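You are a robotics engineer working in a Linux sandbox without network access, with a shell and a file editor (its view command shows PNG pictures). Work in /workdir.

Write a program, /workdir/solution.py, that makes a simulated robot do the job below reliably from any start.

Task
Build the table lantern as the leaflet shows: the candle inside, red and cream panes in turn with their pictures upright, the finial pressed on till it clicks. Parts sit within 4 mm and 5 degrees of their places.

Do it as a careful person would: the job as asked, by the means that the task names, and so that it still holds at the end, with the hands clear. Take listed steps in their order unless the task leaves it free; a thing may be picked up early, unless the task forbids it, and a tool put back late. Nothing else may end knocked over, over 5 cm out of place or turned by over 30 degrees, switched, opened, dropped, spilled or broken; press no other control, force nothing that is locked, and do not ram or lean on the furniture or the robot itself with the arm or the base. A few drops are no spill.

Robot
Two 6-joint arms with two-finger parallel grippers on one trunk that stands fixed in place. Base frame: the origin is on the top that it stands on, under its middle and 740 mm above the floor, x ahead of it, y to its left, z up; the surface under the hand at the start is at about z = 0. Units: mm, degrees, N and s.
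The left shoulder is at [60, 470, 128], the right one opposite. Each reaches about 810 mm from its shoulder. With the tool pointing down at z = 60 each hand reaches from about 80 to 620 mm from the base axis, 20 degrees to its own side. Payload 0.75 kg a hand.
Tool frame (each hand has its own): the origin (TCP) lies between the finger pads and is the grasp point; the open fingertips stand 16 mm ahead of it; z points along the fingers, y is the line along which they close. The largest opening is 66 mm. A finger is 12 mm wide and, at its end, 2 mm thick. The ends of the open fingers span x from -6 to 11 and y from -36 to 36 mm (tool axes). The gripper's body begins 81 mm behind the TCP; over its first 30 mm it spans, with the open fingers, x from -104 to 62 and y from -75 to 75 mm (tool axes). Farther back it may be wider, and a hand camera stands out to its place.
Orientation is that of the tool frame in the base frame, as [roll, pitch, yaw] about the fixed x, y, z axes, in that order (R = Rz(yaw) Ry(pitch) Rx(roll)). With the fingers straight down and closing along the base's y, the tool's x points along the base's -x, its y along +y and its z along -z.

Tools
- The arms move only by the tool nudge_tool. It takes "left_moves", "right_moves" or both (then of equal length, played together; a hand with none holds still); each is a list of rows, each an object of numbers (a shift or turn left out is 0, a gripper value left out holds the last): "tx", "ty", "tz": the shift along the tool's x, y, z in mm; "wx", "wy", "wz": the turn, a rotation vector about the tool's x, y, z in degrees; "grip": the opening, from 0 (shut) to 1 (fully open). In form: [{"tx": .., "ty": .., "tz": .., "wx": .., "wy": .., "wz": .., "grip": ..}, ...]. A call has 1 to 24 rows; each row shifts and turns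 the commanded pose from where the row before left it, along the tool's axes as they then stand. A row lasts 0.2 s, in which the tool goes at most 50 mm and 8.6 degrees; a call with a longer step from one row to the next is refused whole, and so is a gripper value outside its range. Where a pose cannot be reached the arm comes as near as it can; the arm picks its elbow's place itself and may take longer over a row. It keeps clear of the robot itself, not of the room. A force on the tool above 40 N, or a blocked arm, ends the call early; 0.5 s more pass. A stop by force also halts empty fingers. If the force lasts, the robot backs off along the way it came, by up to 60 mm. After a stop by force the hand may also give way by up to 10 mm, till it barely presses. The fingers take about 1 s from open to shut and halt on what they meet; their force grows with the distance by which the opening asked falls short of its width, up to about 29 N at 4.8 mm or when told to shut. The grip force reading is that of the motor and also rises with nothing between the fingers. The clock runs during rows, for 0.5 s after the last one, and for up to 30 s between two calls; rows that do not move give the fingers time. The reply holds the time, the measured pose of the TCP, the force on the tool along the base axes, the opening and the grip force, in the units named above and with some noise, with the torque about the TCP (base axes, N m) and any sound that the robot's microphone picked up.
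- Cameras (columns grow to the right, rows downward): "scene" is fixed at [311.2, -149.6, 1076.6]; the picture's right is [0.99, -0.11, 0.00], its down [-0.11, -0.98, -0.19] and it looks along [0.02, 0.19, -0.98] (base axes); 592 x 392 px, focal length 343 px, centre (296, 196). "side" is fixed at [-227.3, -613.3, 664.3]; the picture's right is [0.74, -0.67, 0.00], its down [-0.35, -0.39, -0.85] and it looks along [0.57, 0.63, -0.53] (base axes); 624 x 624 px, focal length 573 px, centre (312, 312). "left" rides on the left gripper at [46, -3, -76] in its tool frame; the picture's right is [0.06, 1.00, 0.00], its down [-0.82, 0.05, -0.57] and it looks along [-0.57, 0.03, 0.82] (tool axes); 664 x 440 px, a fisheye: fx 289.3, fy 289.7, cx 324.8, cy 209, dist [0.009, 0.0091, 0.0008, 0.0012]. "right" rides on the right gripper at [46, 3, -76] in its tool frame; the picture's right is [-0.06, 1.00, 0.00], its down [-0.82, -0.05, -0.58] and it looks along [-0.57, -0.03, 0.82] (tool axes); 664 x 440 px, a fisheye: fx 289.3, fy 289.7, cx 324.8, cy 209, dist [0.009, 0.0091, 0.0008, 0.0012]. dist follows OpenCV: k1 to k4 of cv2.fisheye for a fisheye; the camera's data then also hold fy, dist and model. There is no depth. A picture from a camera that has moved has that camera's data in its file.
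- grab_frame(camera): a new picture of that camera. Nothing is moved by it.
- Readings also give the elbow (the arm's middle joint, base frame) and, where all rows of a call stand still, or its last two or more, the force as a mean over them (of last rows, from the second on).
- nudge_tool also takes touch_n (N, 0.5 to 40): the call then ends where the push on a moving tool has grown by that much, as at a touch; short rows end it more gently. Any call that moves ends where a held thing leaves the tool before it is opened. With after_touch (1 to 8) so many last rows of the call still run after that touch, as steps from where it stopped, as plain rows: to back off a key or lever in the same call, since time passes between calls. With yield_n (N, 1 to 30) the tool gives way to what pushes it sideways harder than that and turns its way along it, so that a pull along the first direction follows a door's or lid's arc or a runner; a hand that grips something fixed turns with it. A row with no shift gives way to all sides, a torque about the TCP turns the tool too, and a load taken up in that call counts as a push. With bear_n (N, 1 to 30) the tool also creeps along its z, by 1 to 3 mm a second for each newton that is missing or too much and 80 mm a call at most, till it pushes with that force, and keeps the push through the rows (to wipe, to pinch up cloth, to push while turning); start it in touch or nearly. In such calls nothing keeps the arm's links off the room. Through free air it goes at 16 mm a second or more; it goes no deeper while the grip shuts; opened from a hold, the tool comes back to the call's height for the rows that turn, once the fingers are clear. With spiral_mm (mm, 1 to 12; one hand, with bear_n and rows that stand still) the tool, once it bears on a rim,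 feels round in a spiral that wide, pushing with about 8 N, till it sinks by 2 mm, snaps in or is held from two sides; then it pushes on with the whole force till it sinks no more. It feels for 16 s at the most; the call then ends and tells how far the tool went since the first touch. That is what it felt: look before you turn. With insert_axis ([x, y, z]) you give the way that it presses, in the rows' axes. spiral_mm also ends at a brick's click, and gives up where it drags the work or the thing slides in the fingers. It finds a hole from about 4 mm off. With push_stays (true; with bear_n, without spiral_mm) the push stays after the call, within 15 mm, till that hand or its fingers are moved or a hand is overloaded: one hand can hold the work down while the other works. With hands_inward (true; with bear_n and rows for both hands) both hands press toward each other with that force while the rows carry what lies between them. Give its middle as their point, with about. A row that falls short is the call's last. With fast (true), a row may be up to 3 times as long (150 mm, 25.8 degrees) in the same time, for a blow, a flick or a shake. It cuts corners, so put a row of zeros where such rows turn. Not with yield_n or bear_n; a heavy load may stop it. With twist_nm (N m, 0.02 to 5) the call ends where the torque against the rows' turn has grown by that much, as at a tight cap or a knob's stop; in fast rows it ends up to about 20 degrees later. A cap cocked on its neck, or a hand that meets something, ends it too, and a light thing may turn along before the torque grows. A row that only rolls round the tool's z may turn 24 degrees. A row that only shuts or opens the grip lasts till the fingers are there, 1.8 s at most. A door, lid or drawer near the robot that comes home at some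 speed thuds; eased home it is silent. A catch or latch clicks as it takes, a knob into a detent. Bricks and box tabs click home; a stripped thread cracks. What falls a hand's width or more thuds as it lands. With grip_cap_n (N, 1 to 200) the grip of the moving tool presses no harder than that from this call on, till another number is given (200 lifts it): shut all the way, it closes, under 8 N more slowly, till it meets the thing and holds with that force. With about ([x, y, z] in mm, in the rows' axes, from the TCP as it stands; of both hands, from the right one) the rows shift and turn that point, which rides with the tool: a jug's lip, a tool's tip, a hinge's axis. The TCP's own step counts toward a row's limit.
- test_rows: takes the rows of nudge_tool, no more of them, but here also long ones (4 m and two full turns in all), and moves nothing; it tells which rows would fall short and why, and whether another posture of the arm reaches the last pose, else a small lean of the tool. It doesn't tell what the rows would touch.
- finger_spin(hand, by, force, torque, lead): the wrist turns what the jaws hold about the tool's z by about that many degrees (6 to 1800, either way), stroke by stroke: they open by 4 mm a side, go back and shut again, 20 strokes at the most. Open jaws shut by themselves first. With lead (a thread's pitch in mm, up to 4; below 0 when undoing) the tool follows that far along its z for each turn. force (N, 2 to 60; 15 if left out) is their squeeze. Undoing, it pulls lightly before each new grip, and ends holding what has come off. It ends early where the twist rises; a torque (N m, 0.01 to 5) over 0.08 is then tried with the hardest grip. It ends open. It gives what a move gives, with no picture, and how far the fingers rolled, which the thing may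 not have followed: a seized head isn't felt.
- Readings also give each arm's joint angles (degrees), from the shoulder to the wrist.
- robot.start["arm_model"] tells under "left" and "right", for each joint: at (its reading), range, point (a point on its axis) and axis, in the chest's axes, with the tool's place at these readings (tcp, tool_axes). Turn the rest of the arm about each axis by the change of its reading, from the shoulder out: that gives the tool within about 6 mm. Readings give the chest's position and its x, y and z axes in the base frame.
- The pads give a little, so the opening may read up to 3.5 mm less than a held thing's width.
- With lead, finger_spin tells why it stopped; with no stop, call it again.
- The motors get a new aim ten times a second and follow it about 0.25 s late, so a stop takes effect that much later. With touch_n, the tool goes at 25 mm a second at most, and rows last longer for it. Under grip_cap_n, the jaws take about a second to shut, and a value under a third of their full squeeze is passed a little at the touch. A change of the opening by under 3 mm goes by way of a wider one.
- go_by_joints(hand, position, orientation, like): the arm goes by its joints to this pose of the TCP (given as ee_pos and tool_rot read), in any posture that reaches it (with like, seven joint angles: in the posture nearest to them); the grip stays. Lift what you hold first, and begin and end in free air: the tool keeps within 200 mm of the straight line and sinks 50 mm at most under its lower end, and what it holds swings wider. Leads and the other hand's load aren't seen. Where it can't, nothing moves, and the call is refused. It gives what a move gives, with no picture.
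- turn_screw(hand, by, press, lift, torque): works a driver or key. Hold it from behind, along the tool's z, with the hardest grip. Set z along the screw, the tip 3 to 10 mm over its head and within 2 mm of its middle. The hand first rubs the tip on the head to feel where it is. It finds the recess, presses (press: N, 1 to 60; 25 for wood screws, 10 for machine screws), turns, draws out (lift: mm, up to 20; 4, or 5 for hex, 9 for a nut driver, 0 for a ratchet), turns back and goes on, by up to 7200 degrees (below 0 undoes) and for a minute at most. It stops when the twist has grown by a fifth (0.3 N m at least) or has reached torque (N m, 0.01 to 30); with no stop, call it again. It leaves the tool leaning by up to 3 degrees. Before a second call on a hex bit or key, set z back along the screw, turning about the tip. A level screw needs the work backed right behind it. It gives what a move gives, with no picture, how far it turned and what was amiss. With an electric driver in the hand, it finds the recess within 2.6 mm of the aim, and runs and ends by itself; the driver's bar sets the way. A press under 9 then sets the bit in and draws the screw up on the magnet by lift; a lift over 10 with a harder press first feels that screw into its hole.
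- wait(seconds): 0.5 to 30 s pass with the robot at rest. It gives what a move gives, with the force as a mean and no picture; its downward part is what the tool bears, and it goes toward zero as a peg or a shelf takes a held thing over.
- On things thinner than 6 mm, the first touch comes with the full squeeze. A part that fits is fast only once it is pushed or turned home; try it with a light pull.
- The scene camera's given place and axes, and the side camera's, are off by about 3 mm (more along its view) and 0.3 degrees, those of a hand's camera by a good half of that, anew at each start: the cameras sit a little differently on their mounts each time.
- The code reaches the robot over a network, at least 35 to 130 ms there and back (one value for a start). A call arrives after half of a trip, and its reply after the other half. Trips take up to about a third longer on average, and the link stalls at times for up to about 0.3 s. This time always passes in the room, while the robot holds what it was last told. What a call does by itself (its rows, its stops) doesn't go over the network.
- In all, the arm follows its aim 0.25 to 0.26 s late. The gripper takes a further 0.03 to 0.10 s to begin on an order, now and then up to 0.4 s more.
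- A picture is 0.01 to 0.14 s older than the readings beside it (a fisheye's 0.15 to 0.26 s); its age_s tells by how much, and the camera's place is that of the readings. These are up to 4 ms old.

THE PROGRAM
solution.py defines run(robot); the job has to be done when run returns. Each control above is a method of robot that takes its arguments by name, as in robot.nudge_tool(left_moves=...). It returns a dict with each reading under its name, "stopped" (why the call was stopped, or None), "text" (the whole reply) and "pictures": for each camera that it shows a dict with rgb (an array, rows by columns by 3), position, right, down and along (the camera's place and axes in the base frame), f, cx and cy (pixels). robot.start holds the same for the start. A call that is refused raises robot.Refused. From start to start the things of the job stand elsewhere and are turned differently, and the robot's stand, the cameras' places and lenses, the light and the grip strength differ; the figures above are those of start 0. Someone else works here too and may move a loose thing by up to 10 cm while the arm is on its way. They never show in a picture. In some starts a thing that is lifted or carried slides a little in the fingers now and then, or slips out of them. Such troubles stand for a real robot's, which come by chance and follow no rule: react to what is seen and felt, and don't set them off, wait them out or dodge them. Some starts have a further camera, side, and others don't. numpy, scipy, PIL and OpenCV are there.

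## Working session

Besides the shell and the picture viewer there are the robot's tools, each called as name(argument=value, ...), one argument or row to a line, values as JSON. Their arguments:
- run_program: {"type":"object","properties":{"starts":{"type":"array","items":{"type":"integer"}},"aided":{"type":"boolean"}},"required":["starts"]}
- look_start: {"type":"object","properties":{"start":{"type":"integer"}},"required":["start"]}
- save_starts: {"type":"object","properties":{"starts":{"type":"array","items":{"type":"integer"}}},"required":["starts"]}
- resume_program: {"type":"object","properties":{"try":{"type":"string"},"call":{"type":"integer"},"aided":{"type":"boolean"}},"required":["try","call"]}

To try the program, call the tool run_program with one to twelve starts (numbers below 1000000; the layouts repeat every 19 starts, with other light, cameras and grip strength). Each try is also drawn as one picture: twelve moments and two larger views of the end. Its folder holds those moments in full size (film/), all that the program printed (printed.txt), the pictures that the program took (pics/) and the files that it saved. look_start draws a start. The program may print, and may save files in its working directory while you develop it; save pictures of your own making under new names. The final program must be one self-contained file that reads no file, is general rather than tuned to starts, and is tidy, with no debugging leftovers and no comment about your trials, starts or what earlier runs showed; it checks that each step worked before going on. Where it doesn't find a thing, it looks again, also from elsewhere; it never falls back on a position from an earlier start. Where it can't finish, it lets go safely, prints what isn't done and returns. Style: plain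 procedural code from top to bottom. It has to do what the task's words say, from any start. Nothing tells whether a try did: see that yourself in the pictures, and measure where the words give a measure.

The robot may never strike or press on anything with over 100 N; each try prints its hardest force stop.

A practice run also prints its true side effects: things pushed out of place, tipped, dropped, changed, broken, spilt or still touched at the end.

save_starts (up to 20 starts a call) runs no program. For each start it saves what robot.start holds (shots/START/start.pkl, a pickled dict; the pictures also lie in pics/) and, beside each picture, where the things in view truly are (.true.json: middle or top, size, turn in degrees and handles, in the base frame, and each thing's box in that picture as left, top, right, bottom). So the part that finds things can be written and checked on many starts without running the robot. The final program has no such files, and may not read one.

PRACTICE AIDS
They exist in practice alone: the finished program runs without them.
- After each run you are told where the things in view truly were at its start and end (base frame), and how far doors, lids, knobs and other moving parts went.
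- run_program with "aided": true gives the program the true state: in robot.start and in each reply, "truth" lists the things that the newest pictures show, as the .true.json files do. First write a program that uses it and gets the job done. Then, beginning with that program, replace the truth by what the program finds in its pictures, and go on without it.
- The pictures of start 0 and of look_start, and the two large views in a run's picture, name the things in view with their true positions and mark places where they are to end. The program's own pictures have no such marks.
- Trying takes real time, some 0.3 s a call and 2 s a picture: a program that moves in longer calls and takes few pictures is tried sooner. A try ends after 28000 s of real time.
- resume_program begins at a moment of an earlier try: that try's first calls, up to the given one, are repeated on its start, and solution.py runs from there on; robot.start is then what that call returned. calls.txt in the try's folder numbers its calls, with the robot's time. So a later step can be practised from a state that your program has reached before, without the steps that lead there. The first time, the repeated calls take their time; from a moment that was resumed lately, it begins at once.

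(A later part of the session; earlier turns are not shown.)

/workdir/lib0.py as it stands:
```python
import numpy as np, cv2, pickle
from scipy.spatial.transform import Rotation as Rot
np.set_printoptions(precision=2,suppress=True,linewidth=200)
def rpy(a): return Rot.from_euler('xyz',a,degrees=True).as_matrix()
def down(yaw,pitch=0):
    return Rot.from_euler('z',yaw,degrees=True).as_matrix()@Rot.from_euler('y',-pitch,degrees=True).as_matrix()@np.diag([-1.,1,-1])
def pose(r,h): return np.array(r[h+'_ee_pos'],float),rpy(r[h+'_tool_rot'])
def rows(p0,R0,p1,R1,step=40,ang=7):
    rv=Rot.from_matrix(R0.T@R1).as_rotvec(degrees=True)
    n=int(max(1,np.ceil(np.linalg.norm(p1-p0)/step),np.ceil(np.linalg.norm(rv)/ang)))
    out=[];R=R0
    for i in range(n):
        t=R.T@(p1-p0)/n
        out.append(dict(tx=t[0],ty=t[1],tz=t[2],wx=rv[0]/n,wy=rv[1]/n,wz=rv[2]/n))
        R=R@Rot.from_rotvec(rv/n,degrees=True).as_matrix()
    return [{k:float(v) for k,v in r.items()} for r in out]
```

View /workdir/v/a.png

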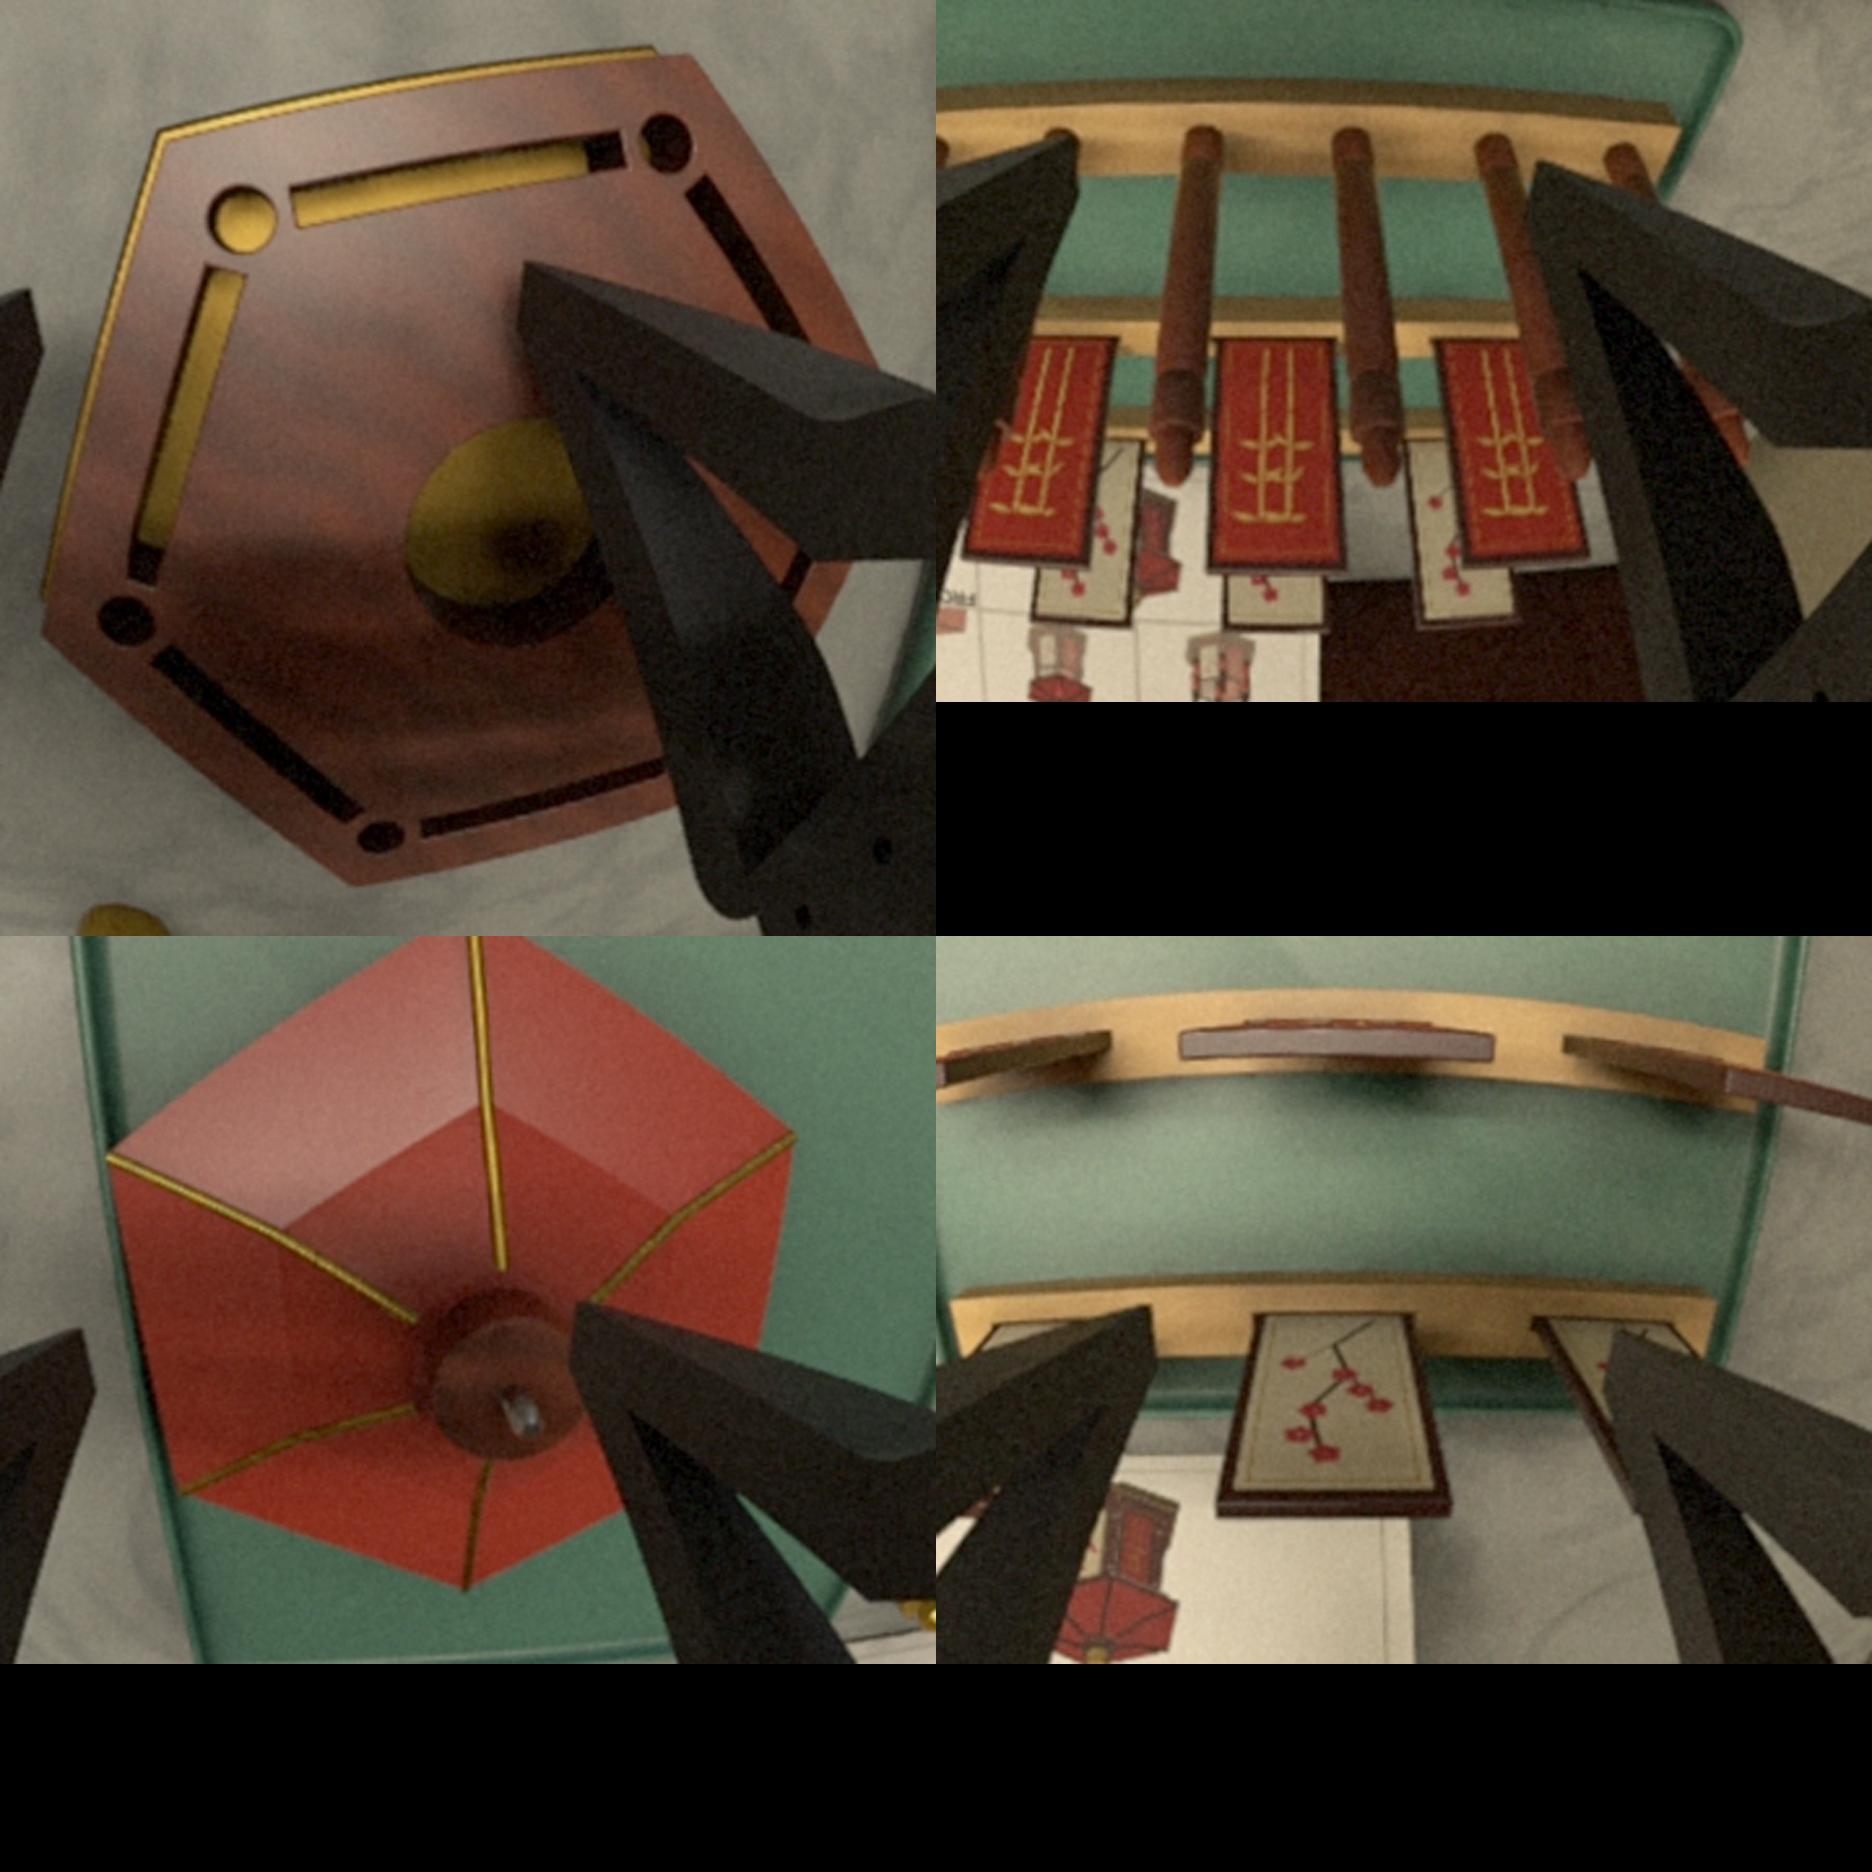

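View /workdir/v/scene1.png

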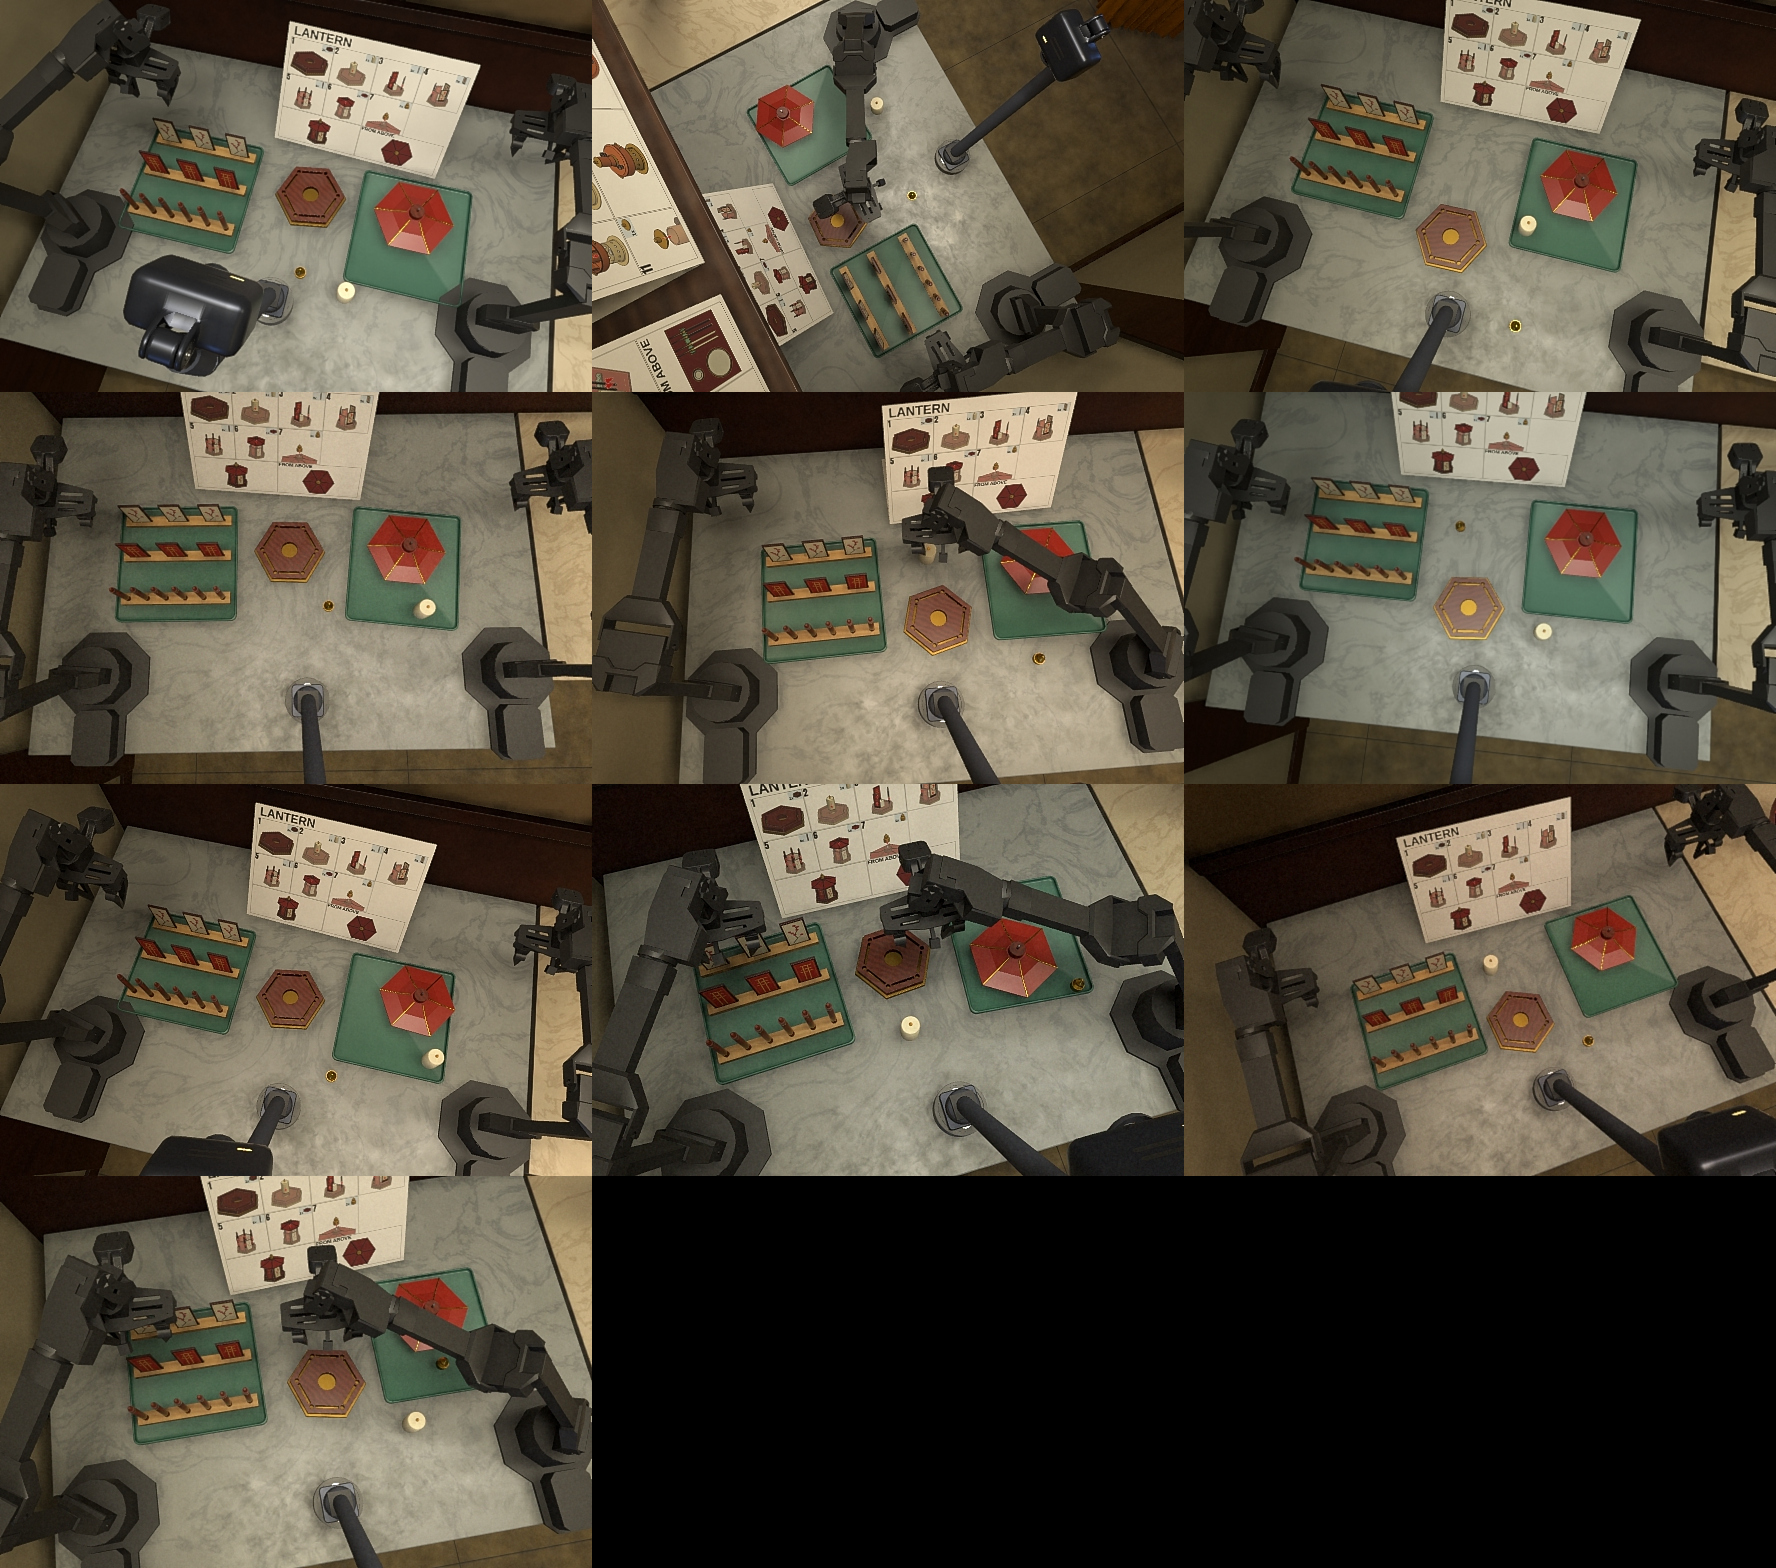

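```bash
cd /workdir; cat > dev.py <<'E'
import numpy as np, cv2, pickle, json, glob, os
from scipy.spatial.transform import Rotation as Rot
from scipy.optimize import least_squares
from scipy import ndimage
np.set_printoptions(precision=2,suppress=True,linewidth=200)
def T_(R=np.eye(3),p=(0,0,0)):
    T=np.eye(4);T[:3,:3]=R;T[:3,3]=p;return T
def Rz(a): return Rot.from_euler('z',a,degrees=True).as_matrix()
def rv(v): return Rot.from_rotvec(v,degrees=True).as_matrix()
def vec(T): return np.r_[T[:3,3],Rot.from_matrix(T[:3,:3]).as_rotvec(degrees=True)]
def mat(v): return T_(rv(v[3:]),v[:3])
inv=np.linalg.inv
def ap(T,P): return P@T[:3,:3].T+T[:3,3]
def camT(c):
    R=np.array([c['right'],c['down'],c['along']],float).T
    U,_,V=np.linalg.svd(R); return T_(U@V,c['position'])
def load(f):
    c=json.load(open(f.replace('.png','.json'))); c['rgb']=cv2.imread(f)[:,:,::-1].copy(); c['T']=camT(c); return c
def proj(c,X):
    if c.get('dist') is not None and c.get('model')=='fisheye':
        r=np.hypot(X[...,0],X[...,1])+1e-9; t=np.arctan2(r,X[...,2]); k=c['dist'];t2=t*t
        s=t*(1+t2*(k[0]+t2*(k[1]+t2*(k[2]+t2*k[3]))))/r
    else: s=1/X[...,2]
    return np.stack([c['f']*X[...,0]*s+c['cx'],c.get('fy',c['f'])*X[...,1]*s+c['cy']],-1)
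def ray(c,uv):
    uv=np.asarray(uv,float);x=(uv[...,0]-c['cx'])/c['f'];y=(uv[...,1]-c['cy'])/c.get('fy',c['f'])
    if c.get('model')=='fisheye':
        d=np.hypot(x,y)+1e-9;t=d.copy();k=c['dist']
        for _ in range(8):
            t2=t*t;t=d/(1+t2*(k[0]+t2*(k[1]+t2*(k[2]+t2*k[3]))))
        return np.stack([x/d*np.sin(t),y/d*np.sin(t),np.cos(t)],-1)
    v=np.stack([x,y,np.ones_like(x)],-1);return v/np.linalg.norm(v,axis=-1,keepdims=True)
def samp(im,uv):
    uv=np.asarray(uv,np.float32)
    return cv2.remap(im,uv[...,0],uv[...,1],cv2.INTER_LINEAR,borderMode=cv2.BORDER_REPLICATE)
def plane(c,Tco,o,a,b,ra,rb,s=4):
    "picture rectified onto a plane (object frame); Tco object->camera"
    A,B=np.meshgrid(np.arange(ra[0]*s,ra[1]*s)/s,np.arange(rb[0]*s,rb[1]*s)/s)
    X=np.array(o,float)+A[...,None]*np.array(a,float)+B[...,None]*np.array(b,float)
    uv=proj(c,ap(Tco,X)).astype(np.float32)
    return cv2.remap(c['rgb'],uv[...,0],uv[...,1],cv2.INTER_CUBIC)
def gam(im): return (255*(im/255.)**0.7).astype(np.uint8)
def grid(im,ra,rb,s,step=10):
    im=np.ascontiguousarray(gam(im))
    for a in range(int(np.ceil(ra[0]/step))*step,int(ra[1]),step):
        x=int((a-ra[0])*s);im[:,x]=(im[:,x]*0.6+np.array([0,100,100])).astype(np.uint8);cv2.putText(im,str(a),(x+1,10),0,0.35,(255,255,255))
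    for b in range(int(np.ceil(rb[0]/step))*step,int(rb[1]),step):
        y=int((b-rb[0])*s);im[y]=(im[y]*0.6+np.array([0,100,100])).astype(np.uint8);cv2.putText(im,str(b),(0,y-1),0,0.35,(255,255,255))
    return im
def save(f,ims,nc=None):
    if isinstance(ims,np.ndarray): ims=[ims]
    nc=nc or len(ims)
    H=max(i.shape[0] for i in ims);W=max(i.shape[1] for i in ims)
    ims=[cv2.copyMakeBorder(np.ascontiguousarray(i),0,H-i.shape[0],0,W-i.shape[1],0) for i in ims]
    while len(ims)%nc: ims.append(ims[0]*0)
    cv2.imwrite(f,np.vstack([np.hstack(ims[i:i+nc]) for i in range(0,len(ims),nc)])[:,:,::-1])
def over(c,uvs,s=2,box=None,cols=((0,255,0),(0,255,255),(255,0,255),(255,255,0))):
    im=gam(c['rgb'])
    if box is None: box=(0,0,im.shape[1],im.shape[0])
    x0,y0,x1,y1=box
    im=cv2.resize(im[y0:y1,x0:x1],None,fx=s,fy=s,interpolation=cv2.INTER_CUBIC)
    if isinstance(uvs,np.ndarray): uvs=[uvs]
    for uv,col in zip(uvs,cols):
        for u,v in uv:
            if np.isfinite(u) and abs(u)<5000 and abs(v)<5000: cv2.circle(im,(int(((u-x0+.5)*s-.5)*8),int(((v-y0+.5)*s-.5)*8)),6,col,-1,cv2.LINE_AA,3)
    return im
E
cat > /tmp/a.py <<'E'
import sys;sys.path.insert(0,'/workdir')
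from dev import *
P='runs/002_start1/pics/'
To=T_(Rz(-79),(329,-9,0))
def hexp(R,z,a0=0): return np.array([[R*np.cos(np.radians(a0+60*k)),R*np.sin(np.radians(a0+60*k)),z] for k in range(6)])
# hole centres clicked in 011 and 013
obs={'011':np.array([[309,76],[412,58],[471,135],[np.nan,np.nan],[348,245],[281,175]]),
     '013':np.array([[313,124],[476,95],[np.nan]*2,[np.nan]*2,[366,361],[269,278]])}
out=[]
for k,o in obs.items():
    c=load(P+k+'_right.png'); Tco=inv(c['T'])@To
    H=hexp(66,26); uv=proj(c,ap(Tco,H)); print(uv.T)
    ok=np.isfinite(o[:,0]); idx=[np.argmin(np.linalg.norm(uv-q,axis=1)) for q in o[ok]]
    r=least_squares(lambda v:(proj(c,ap(Tco@mat(v),H[idx]))-o[ok]).ravel(),np.zeros(6)); print(idx,r.x,r.fun)
    T=Tco@mat(r.x)
    print('camera true vs read',vec(inv(c['T'])@To@inv(T)))
    out.append(grid(plane(c,T,(0,0,26),(1,0,0),(0,-1,0),(-95,95),(-95,95),5),(-95,95),(-95,95),5))
save('v/a.png',out)
E
python3 /tmp/a.py
```

```text
[[291.89 362.45 454.59 486.93 423.63 320.24]
 [180.79 251.04 228.23 136.71  57.55  78.27]]
[np.int64(5), np.int64(4), np.int64(3), np.int64(1), np.int64(0)] [ 8.2  -3.89 -6.73 -1.59 -2.09 -1.34] [ 0.82 -0.07 -0.71 -0.37  0.26  0.5   0.29 -0.48 -0.66  0.42]
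camera true vs read [-0.47  0.18 -5.19 -1.07  2.68 -0.59]
[[280.99 379.6  502.64 560.95 487.33 323.39]
 [277.32 360.9  327.85 208.47  89.01 120.79]]
[np.int64(5), np.int64(4), np.int64(1), np.int64(0)] [ 6.35  0.59 -2.43 -0.57 -2.05 -1.32] [-0.1  -0.08  0.02  0.16  0.17 -0.02 -0.07 -0.05]
camera true vs read [-0.07 -1.09 -1.37 -0.13  2.39 -0.73]
```

View /workdir/v/a.png

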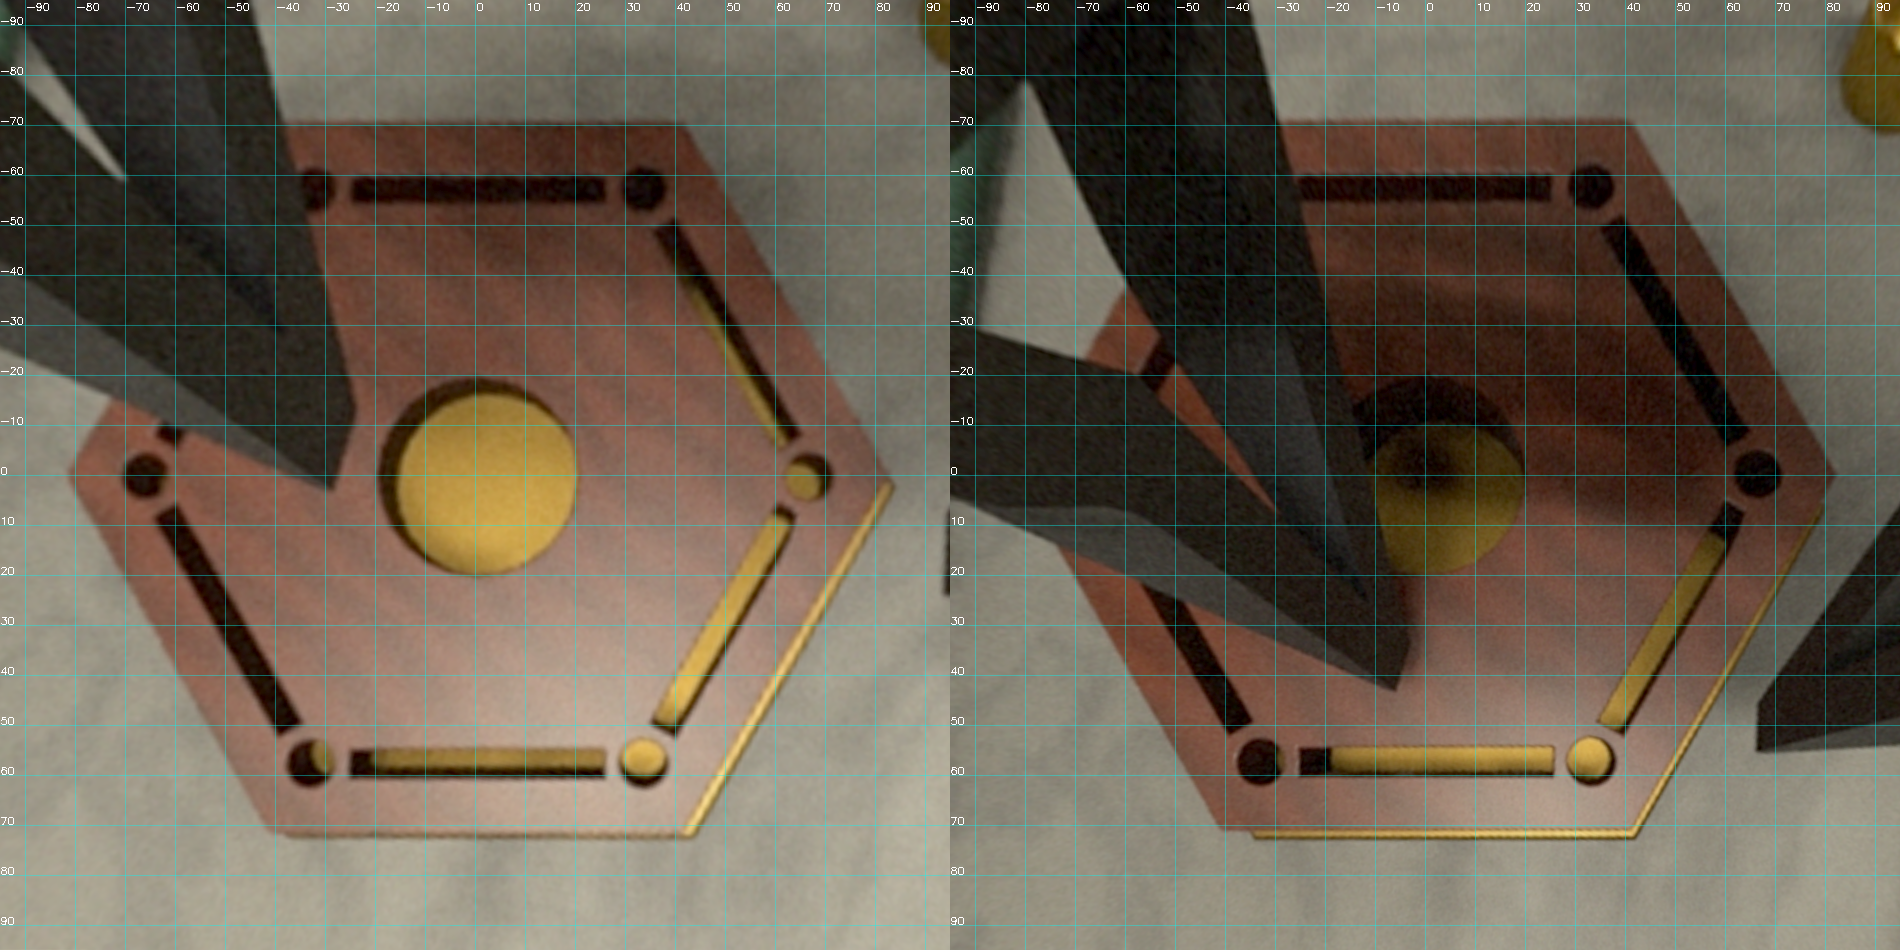

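```bash
cd /workdir; cat lib0.py > solution.py; cat >> solution.py <<'E'
def run(robot):
    r=robot.start
    log=[]
    cmd={h:pose(r,h) for h in('left','right')}
    tag=['']
    def go(h,p,R,grip=None,**kw):
        nonlocal r
        p=np.array(p,float)
        rw=rows(*cmd[h],p,R)
        if grip is not None:
            for x in rw: x['grip']=grip
        while rw:
            r=robot.nudge_tool(**{h+'_moves':rw[:24]},**kw); rw=rw[24:]
        cmd[h]=(p,R)
        q,Q=pose(r,h)
        print(tag[0],h,p,'err',q-p,Rot.from_matrix(Q@R.T).as_rotvec(degrees=True),r['stopped'],r[h+'_contact_force'],r[h+'_joint angles'],r['time'])
        log.append(dict(tag=tag[0],h=h,cmd=(p,R),r=r))
    def pic(c):
        g=robot.grab_frame(camera=c); log[-1].setdefault('pics',{}).update(g['pictures']); return g
    h='left'
    b=np.array([230,50,140.])
    tag[0]='go'
    go(h,[230,200,240],down(0)); go(h,b+[0,0,80],down(0)); go(h,b,down(0)); pic(h)
    for ax in range(3):
        tag[0]='stair%d'%ax
        for i,d in enumerate(list(range(1,9))+list(range(7,-9,-1))+list(range(-7,1))):
            go(h,b+np.eye(3)[ax]*d*1.5,down(0))
            if i%3==1: pic(h)
    tag[0]='poses'
    for yaw in (0,-40,-80,-120,-80,-40,0,40,80,40):
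        R=down(yaw)
        for z in (200,130):
            go(h,np.array([184,33,z])-R[:,0]*50,R); pic(h)
    tag[0]='grip'
    go(h,[230,50,200],down(0))
    for g in (0.75,0.5,0.2,0.0,1.0):
        r=robot.nudge_tool(left_moves=[dict(grip=g)]); print(g,r['left_width'],r['left_finger_force']); log.append(dict(tag='grip',h=h,cmd=cmd[h],r=r)); pic(h)
    tag[0]='back'
    go(h,[300,300,230],down(0)); go(h,[440,310,200],down(0,-25)); pic(h)
    go(h,[440,310,200],down(-80,0)); go(h,[430,310,190],down(-120,0)); pic(h)
    h='right'
    tag[0]='side'
    go(h,[200,-260,200],down(90,0)); pic(h)
    go(h,[200,-220,110],down(90,30)); pic(h)
    go(h,[200,-220,200],down(90,30))
    go(h,[250,-290,160],down(45,30)); pic(h)
    go(h,[290,-290,110],down(45,30)); pic(h)
    pickle.dump(log,open('log.pkl','wb'))
E
```

```text
(no output)
```

run_program(
  starts=[14],
)

```text
start 14: the program ran to its end; ended at 132 s after 199 calls; force stops 0; side effects: none; picture: runs/003_start14/film.png
truly, at the start (base frame, mm): lantern plinth middle [184.0, 33.0, 13.0], turned -25.0 degrees; battery candle middle [143.0, -148.0, 38.0], turned 14.0 degrees; lantern post middle [241.0, 422.0, 69.0], turned -90.0 degrees; red pane middle [346.0, 400.0, 62.0], turned -90.0 degrees; lantern post middle [241.0, 377.0, 69.0], turned -90.0 degrees; cream pane middle [436.0, 400.0, 62.0], turned -90.0 degrees; lantern post middle [241.0, 332.0, 69.0], turned -90.0 degrees; red pane middle [346.0, 310.0, 62.0], turned -90.0 degrees; lantern post middle [241.0, 287.0, 69.0], turned -90.0 degrees; cream pane middle [436.0, 310.0, 62.0], turned -90.0 degrees; lantern post middle [241.0, 242.0, 69.0], turned -90.0 degrees; red pane middle [346.0, 220.0, 62.0], turned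 -90.0 degrees; lantern post middle [241.0, 197.0, 69.0], turned -90.0 degrees; cream pane middle [436.0, 220.0, 62.0], turned -90.0 degrees; lantern roof middle [373.0, -230.0, 41.0], turned -90.0 degrees; brass finial middle [388.0, 76.0, 20.0], turned 88.0 degrees
truly, at the end (base frame, mm): lantern plinth middle [184.0, 33.0, 13.0], turned -25.0 degrees; battery candle middle [143.0, -148.0, 38.0], turned 14.0 degrees; lantern post middle [241.0, 422.0, 69.0], turned -90.0 degrees; red pane middle [346.0, 400.0, 62.0], turned -90.0 degrees; lantern post middle [241.0, 377.0, 69.0], turned -90.0 degrees; cream pane middle [436.0, 400.0, 62.0], turned -90.0 degrees; lantern post middle [241.0, 332.0, 69.0], turned -90.0 degrees; red pane middle [346.0, 310.0, 62.0], turned -90.0 degrees; lantern post middle [241.0, 287.0, 69.0], turned -90.0 degrees; cream pane middle [436.0, 310.0, 62.0], turned -90.0 degrees; lantern post middle [241.0, 242.0, 69.0], turned -90.0 degrees; red pane middle [346.0, 220.0, 62.0], turned -90.0 degrees; lantern post middle [241.0, 197.0, 69.0], turned -90.0 degrees; cream pane middle [436.0, 220.0, 62.0], turned -90.0 degrees; lantern roof middle [373.0, -230.0, 41.0], turned -90.0 degrees; brass finial middle [388.0, 76.0, 20.0], turned 88.0 degrees
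7
poses left [234.  33. 130.] err [ 1.8  0.6 -3.3] [ 0.9 -0.4 -0.2] None [2.1, -3.6, 2.2] [68.3, 24.2, 0.0, 75.6, -0.6, 80.9, 68.2] 98.7
poses left [222.3   65.14 200.  ] err [  1.2   -0.24 -14.2 ] [ 2.29  0.22 -0.38] None [1.1, -1.2, -4.6] [68.3, 17.0, 0.0, 75.3, -0.6, 89.9, 107.9] 100.6
poses left [222.3   65.14 130.  ] err [0.7  0.46 1.5 ] [ 0.74 -0.42 -0.1 ] None [0.1, -1.9, 2.4] [68.4, 17.1, 0.0, 85.6, -0.6, 77.8, 108.3] 101.6
poses left [192.68  82.24 200.  ] err [  2.42   1.06 -11.4 ] [ 1.92 -0.04 -0.2 ] None [1.2, -1.4, -4.0] [71.1, 11.1, 0.0, 83.2, -0.7, 87.4, 150.9] 103.5
poses left [192.68  82.24 130.  ] err [ 2.02 -0.04  3.3 ] [ 0.41 -0.58 -0.  ] None [-0.7, -0.4, 2.9] [71.1, 12.1, 0.0, 92.6, -0.6, 75.5, 151.3] 104.5
poses left [222.3   65.14 200.  ] err [-0.1   0.96 -2.  ] [ 0.67 -0.48  0.2 ] None [-2.6, 8.8, -3.3] [68.4, 15.4, 0.0, 75.4, -0.6, 89.7, 108.6] 106.3
poses left [222.3   65.14 130.  ] err [1.   0.26 3.4 ] [ 0.3  -0.66  0.1 ] None [-1.0, 0.6, 2.5] [68.3, 16.8, 0.0, 85.7, -0.7, 77.5, 108.5] 107.3
grip left [230.  50. 200.] err [ 0.8  0.7 -1.9] [ 0.7 -0.5  0.3] None [-3.6, 8.4, -3.0] [68.2, 19.1, 0.0, 69.8, -0.6, 91.6, 68.4] 109.2
0.75 50.0 0.1
0.5 33.0 0.1
0.2 13.0 0.1
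0.0 0.0 26.1
1.0 66.0 0.1
back left [300. 300. 230.] err [ 2.9 -2.3  0.9] [ 0.5 -0.  -0. ] None [5.4, -3.1, 1.6] [35.7, -11.5, 0.0, 102.1, -0.4, 89.7, 35.7] 116.9
back left [440. 310. 200.] err [-1.   1.1  0.7] [ 0.54 -0.1   0.15] None [-8.9, 2.8, -3.4] [19.1, 27.3, 0.0, 59.9, 8.4, 116.4, 21.5] 118.2
back left [440. 310. 200.] err [ 2.8 -0.8 -4.2] [0.94 0.98 0.11] None [9.0, -3.4, 2.2] [23.0, 11.9, 0.0, 80.8, -0.5, 88.6, -56.9] 121.2
back left [430. 310. 190.] err [ 3.5  0.8 -4.6] [0.76 0.72 0.3 ] None [9.1, -3.8, 1.9] [23.3, 10.0, 0.0, 85.4, -0.5, 85.6, -96.4] 123.0
side right [ 200. -260.  200.] err [-0.3 -2.7 -4.1] [-0.8 -0.2 -0.6] None [-3.0, -4.5, -1.6] [56.5, -19.9, 0.0, 116.5, -0.7, 84.0, -32.8] 126.2
side right [ 200. -220.  110.] err [1.4 0.6 2.5] [-0.69 -0.96  0.66] None [0.0, 1.8, 4.0] [47.5, -22.1, 0.0, 140.3, 28.6, 42.6, -61.4] 127.8
side right [ 200. -220.  200.] err [-1.1 -1.8 -8.6] [-1.2   0.09 -0.05] None [0.0, 0.4, -4.0] [47.6, -28.2, 0.0, 128.5, 22.2, 59.5, -50.4] 129.1
side right [ 250. -290.  160.] err [ 1.3  0.8 -0.7] [-0.45 -0.17  0.15] None [4.2, 3.3, 2.8] [42.8, -35.7, 0.0, 140.0, 1.1, 46.0, -3.0] 131.0
side right [ 290. -290.  110.] err [ 0.  -1.1  2.3] [-0.35 -0.63  0.1 ] None [0.9, 0.7, 4.2] [34.7, -25.2, 0.0, 143.0, 8.5, 32.6, -16.5] 132.0
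```

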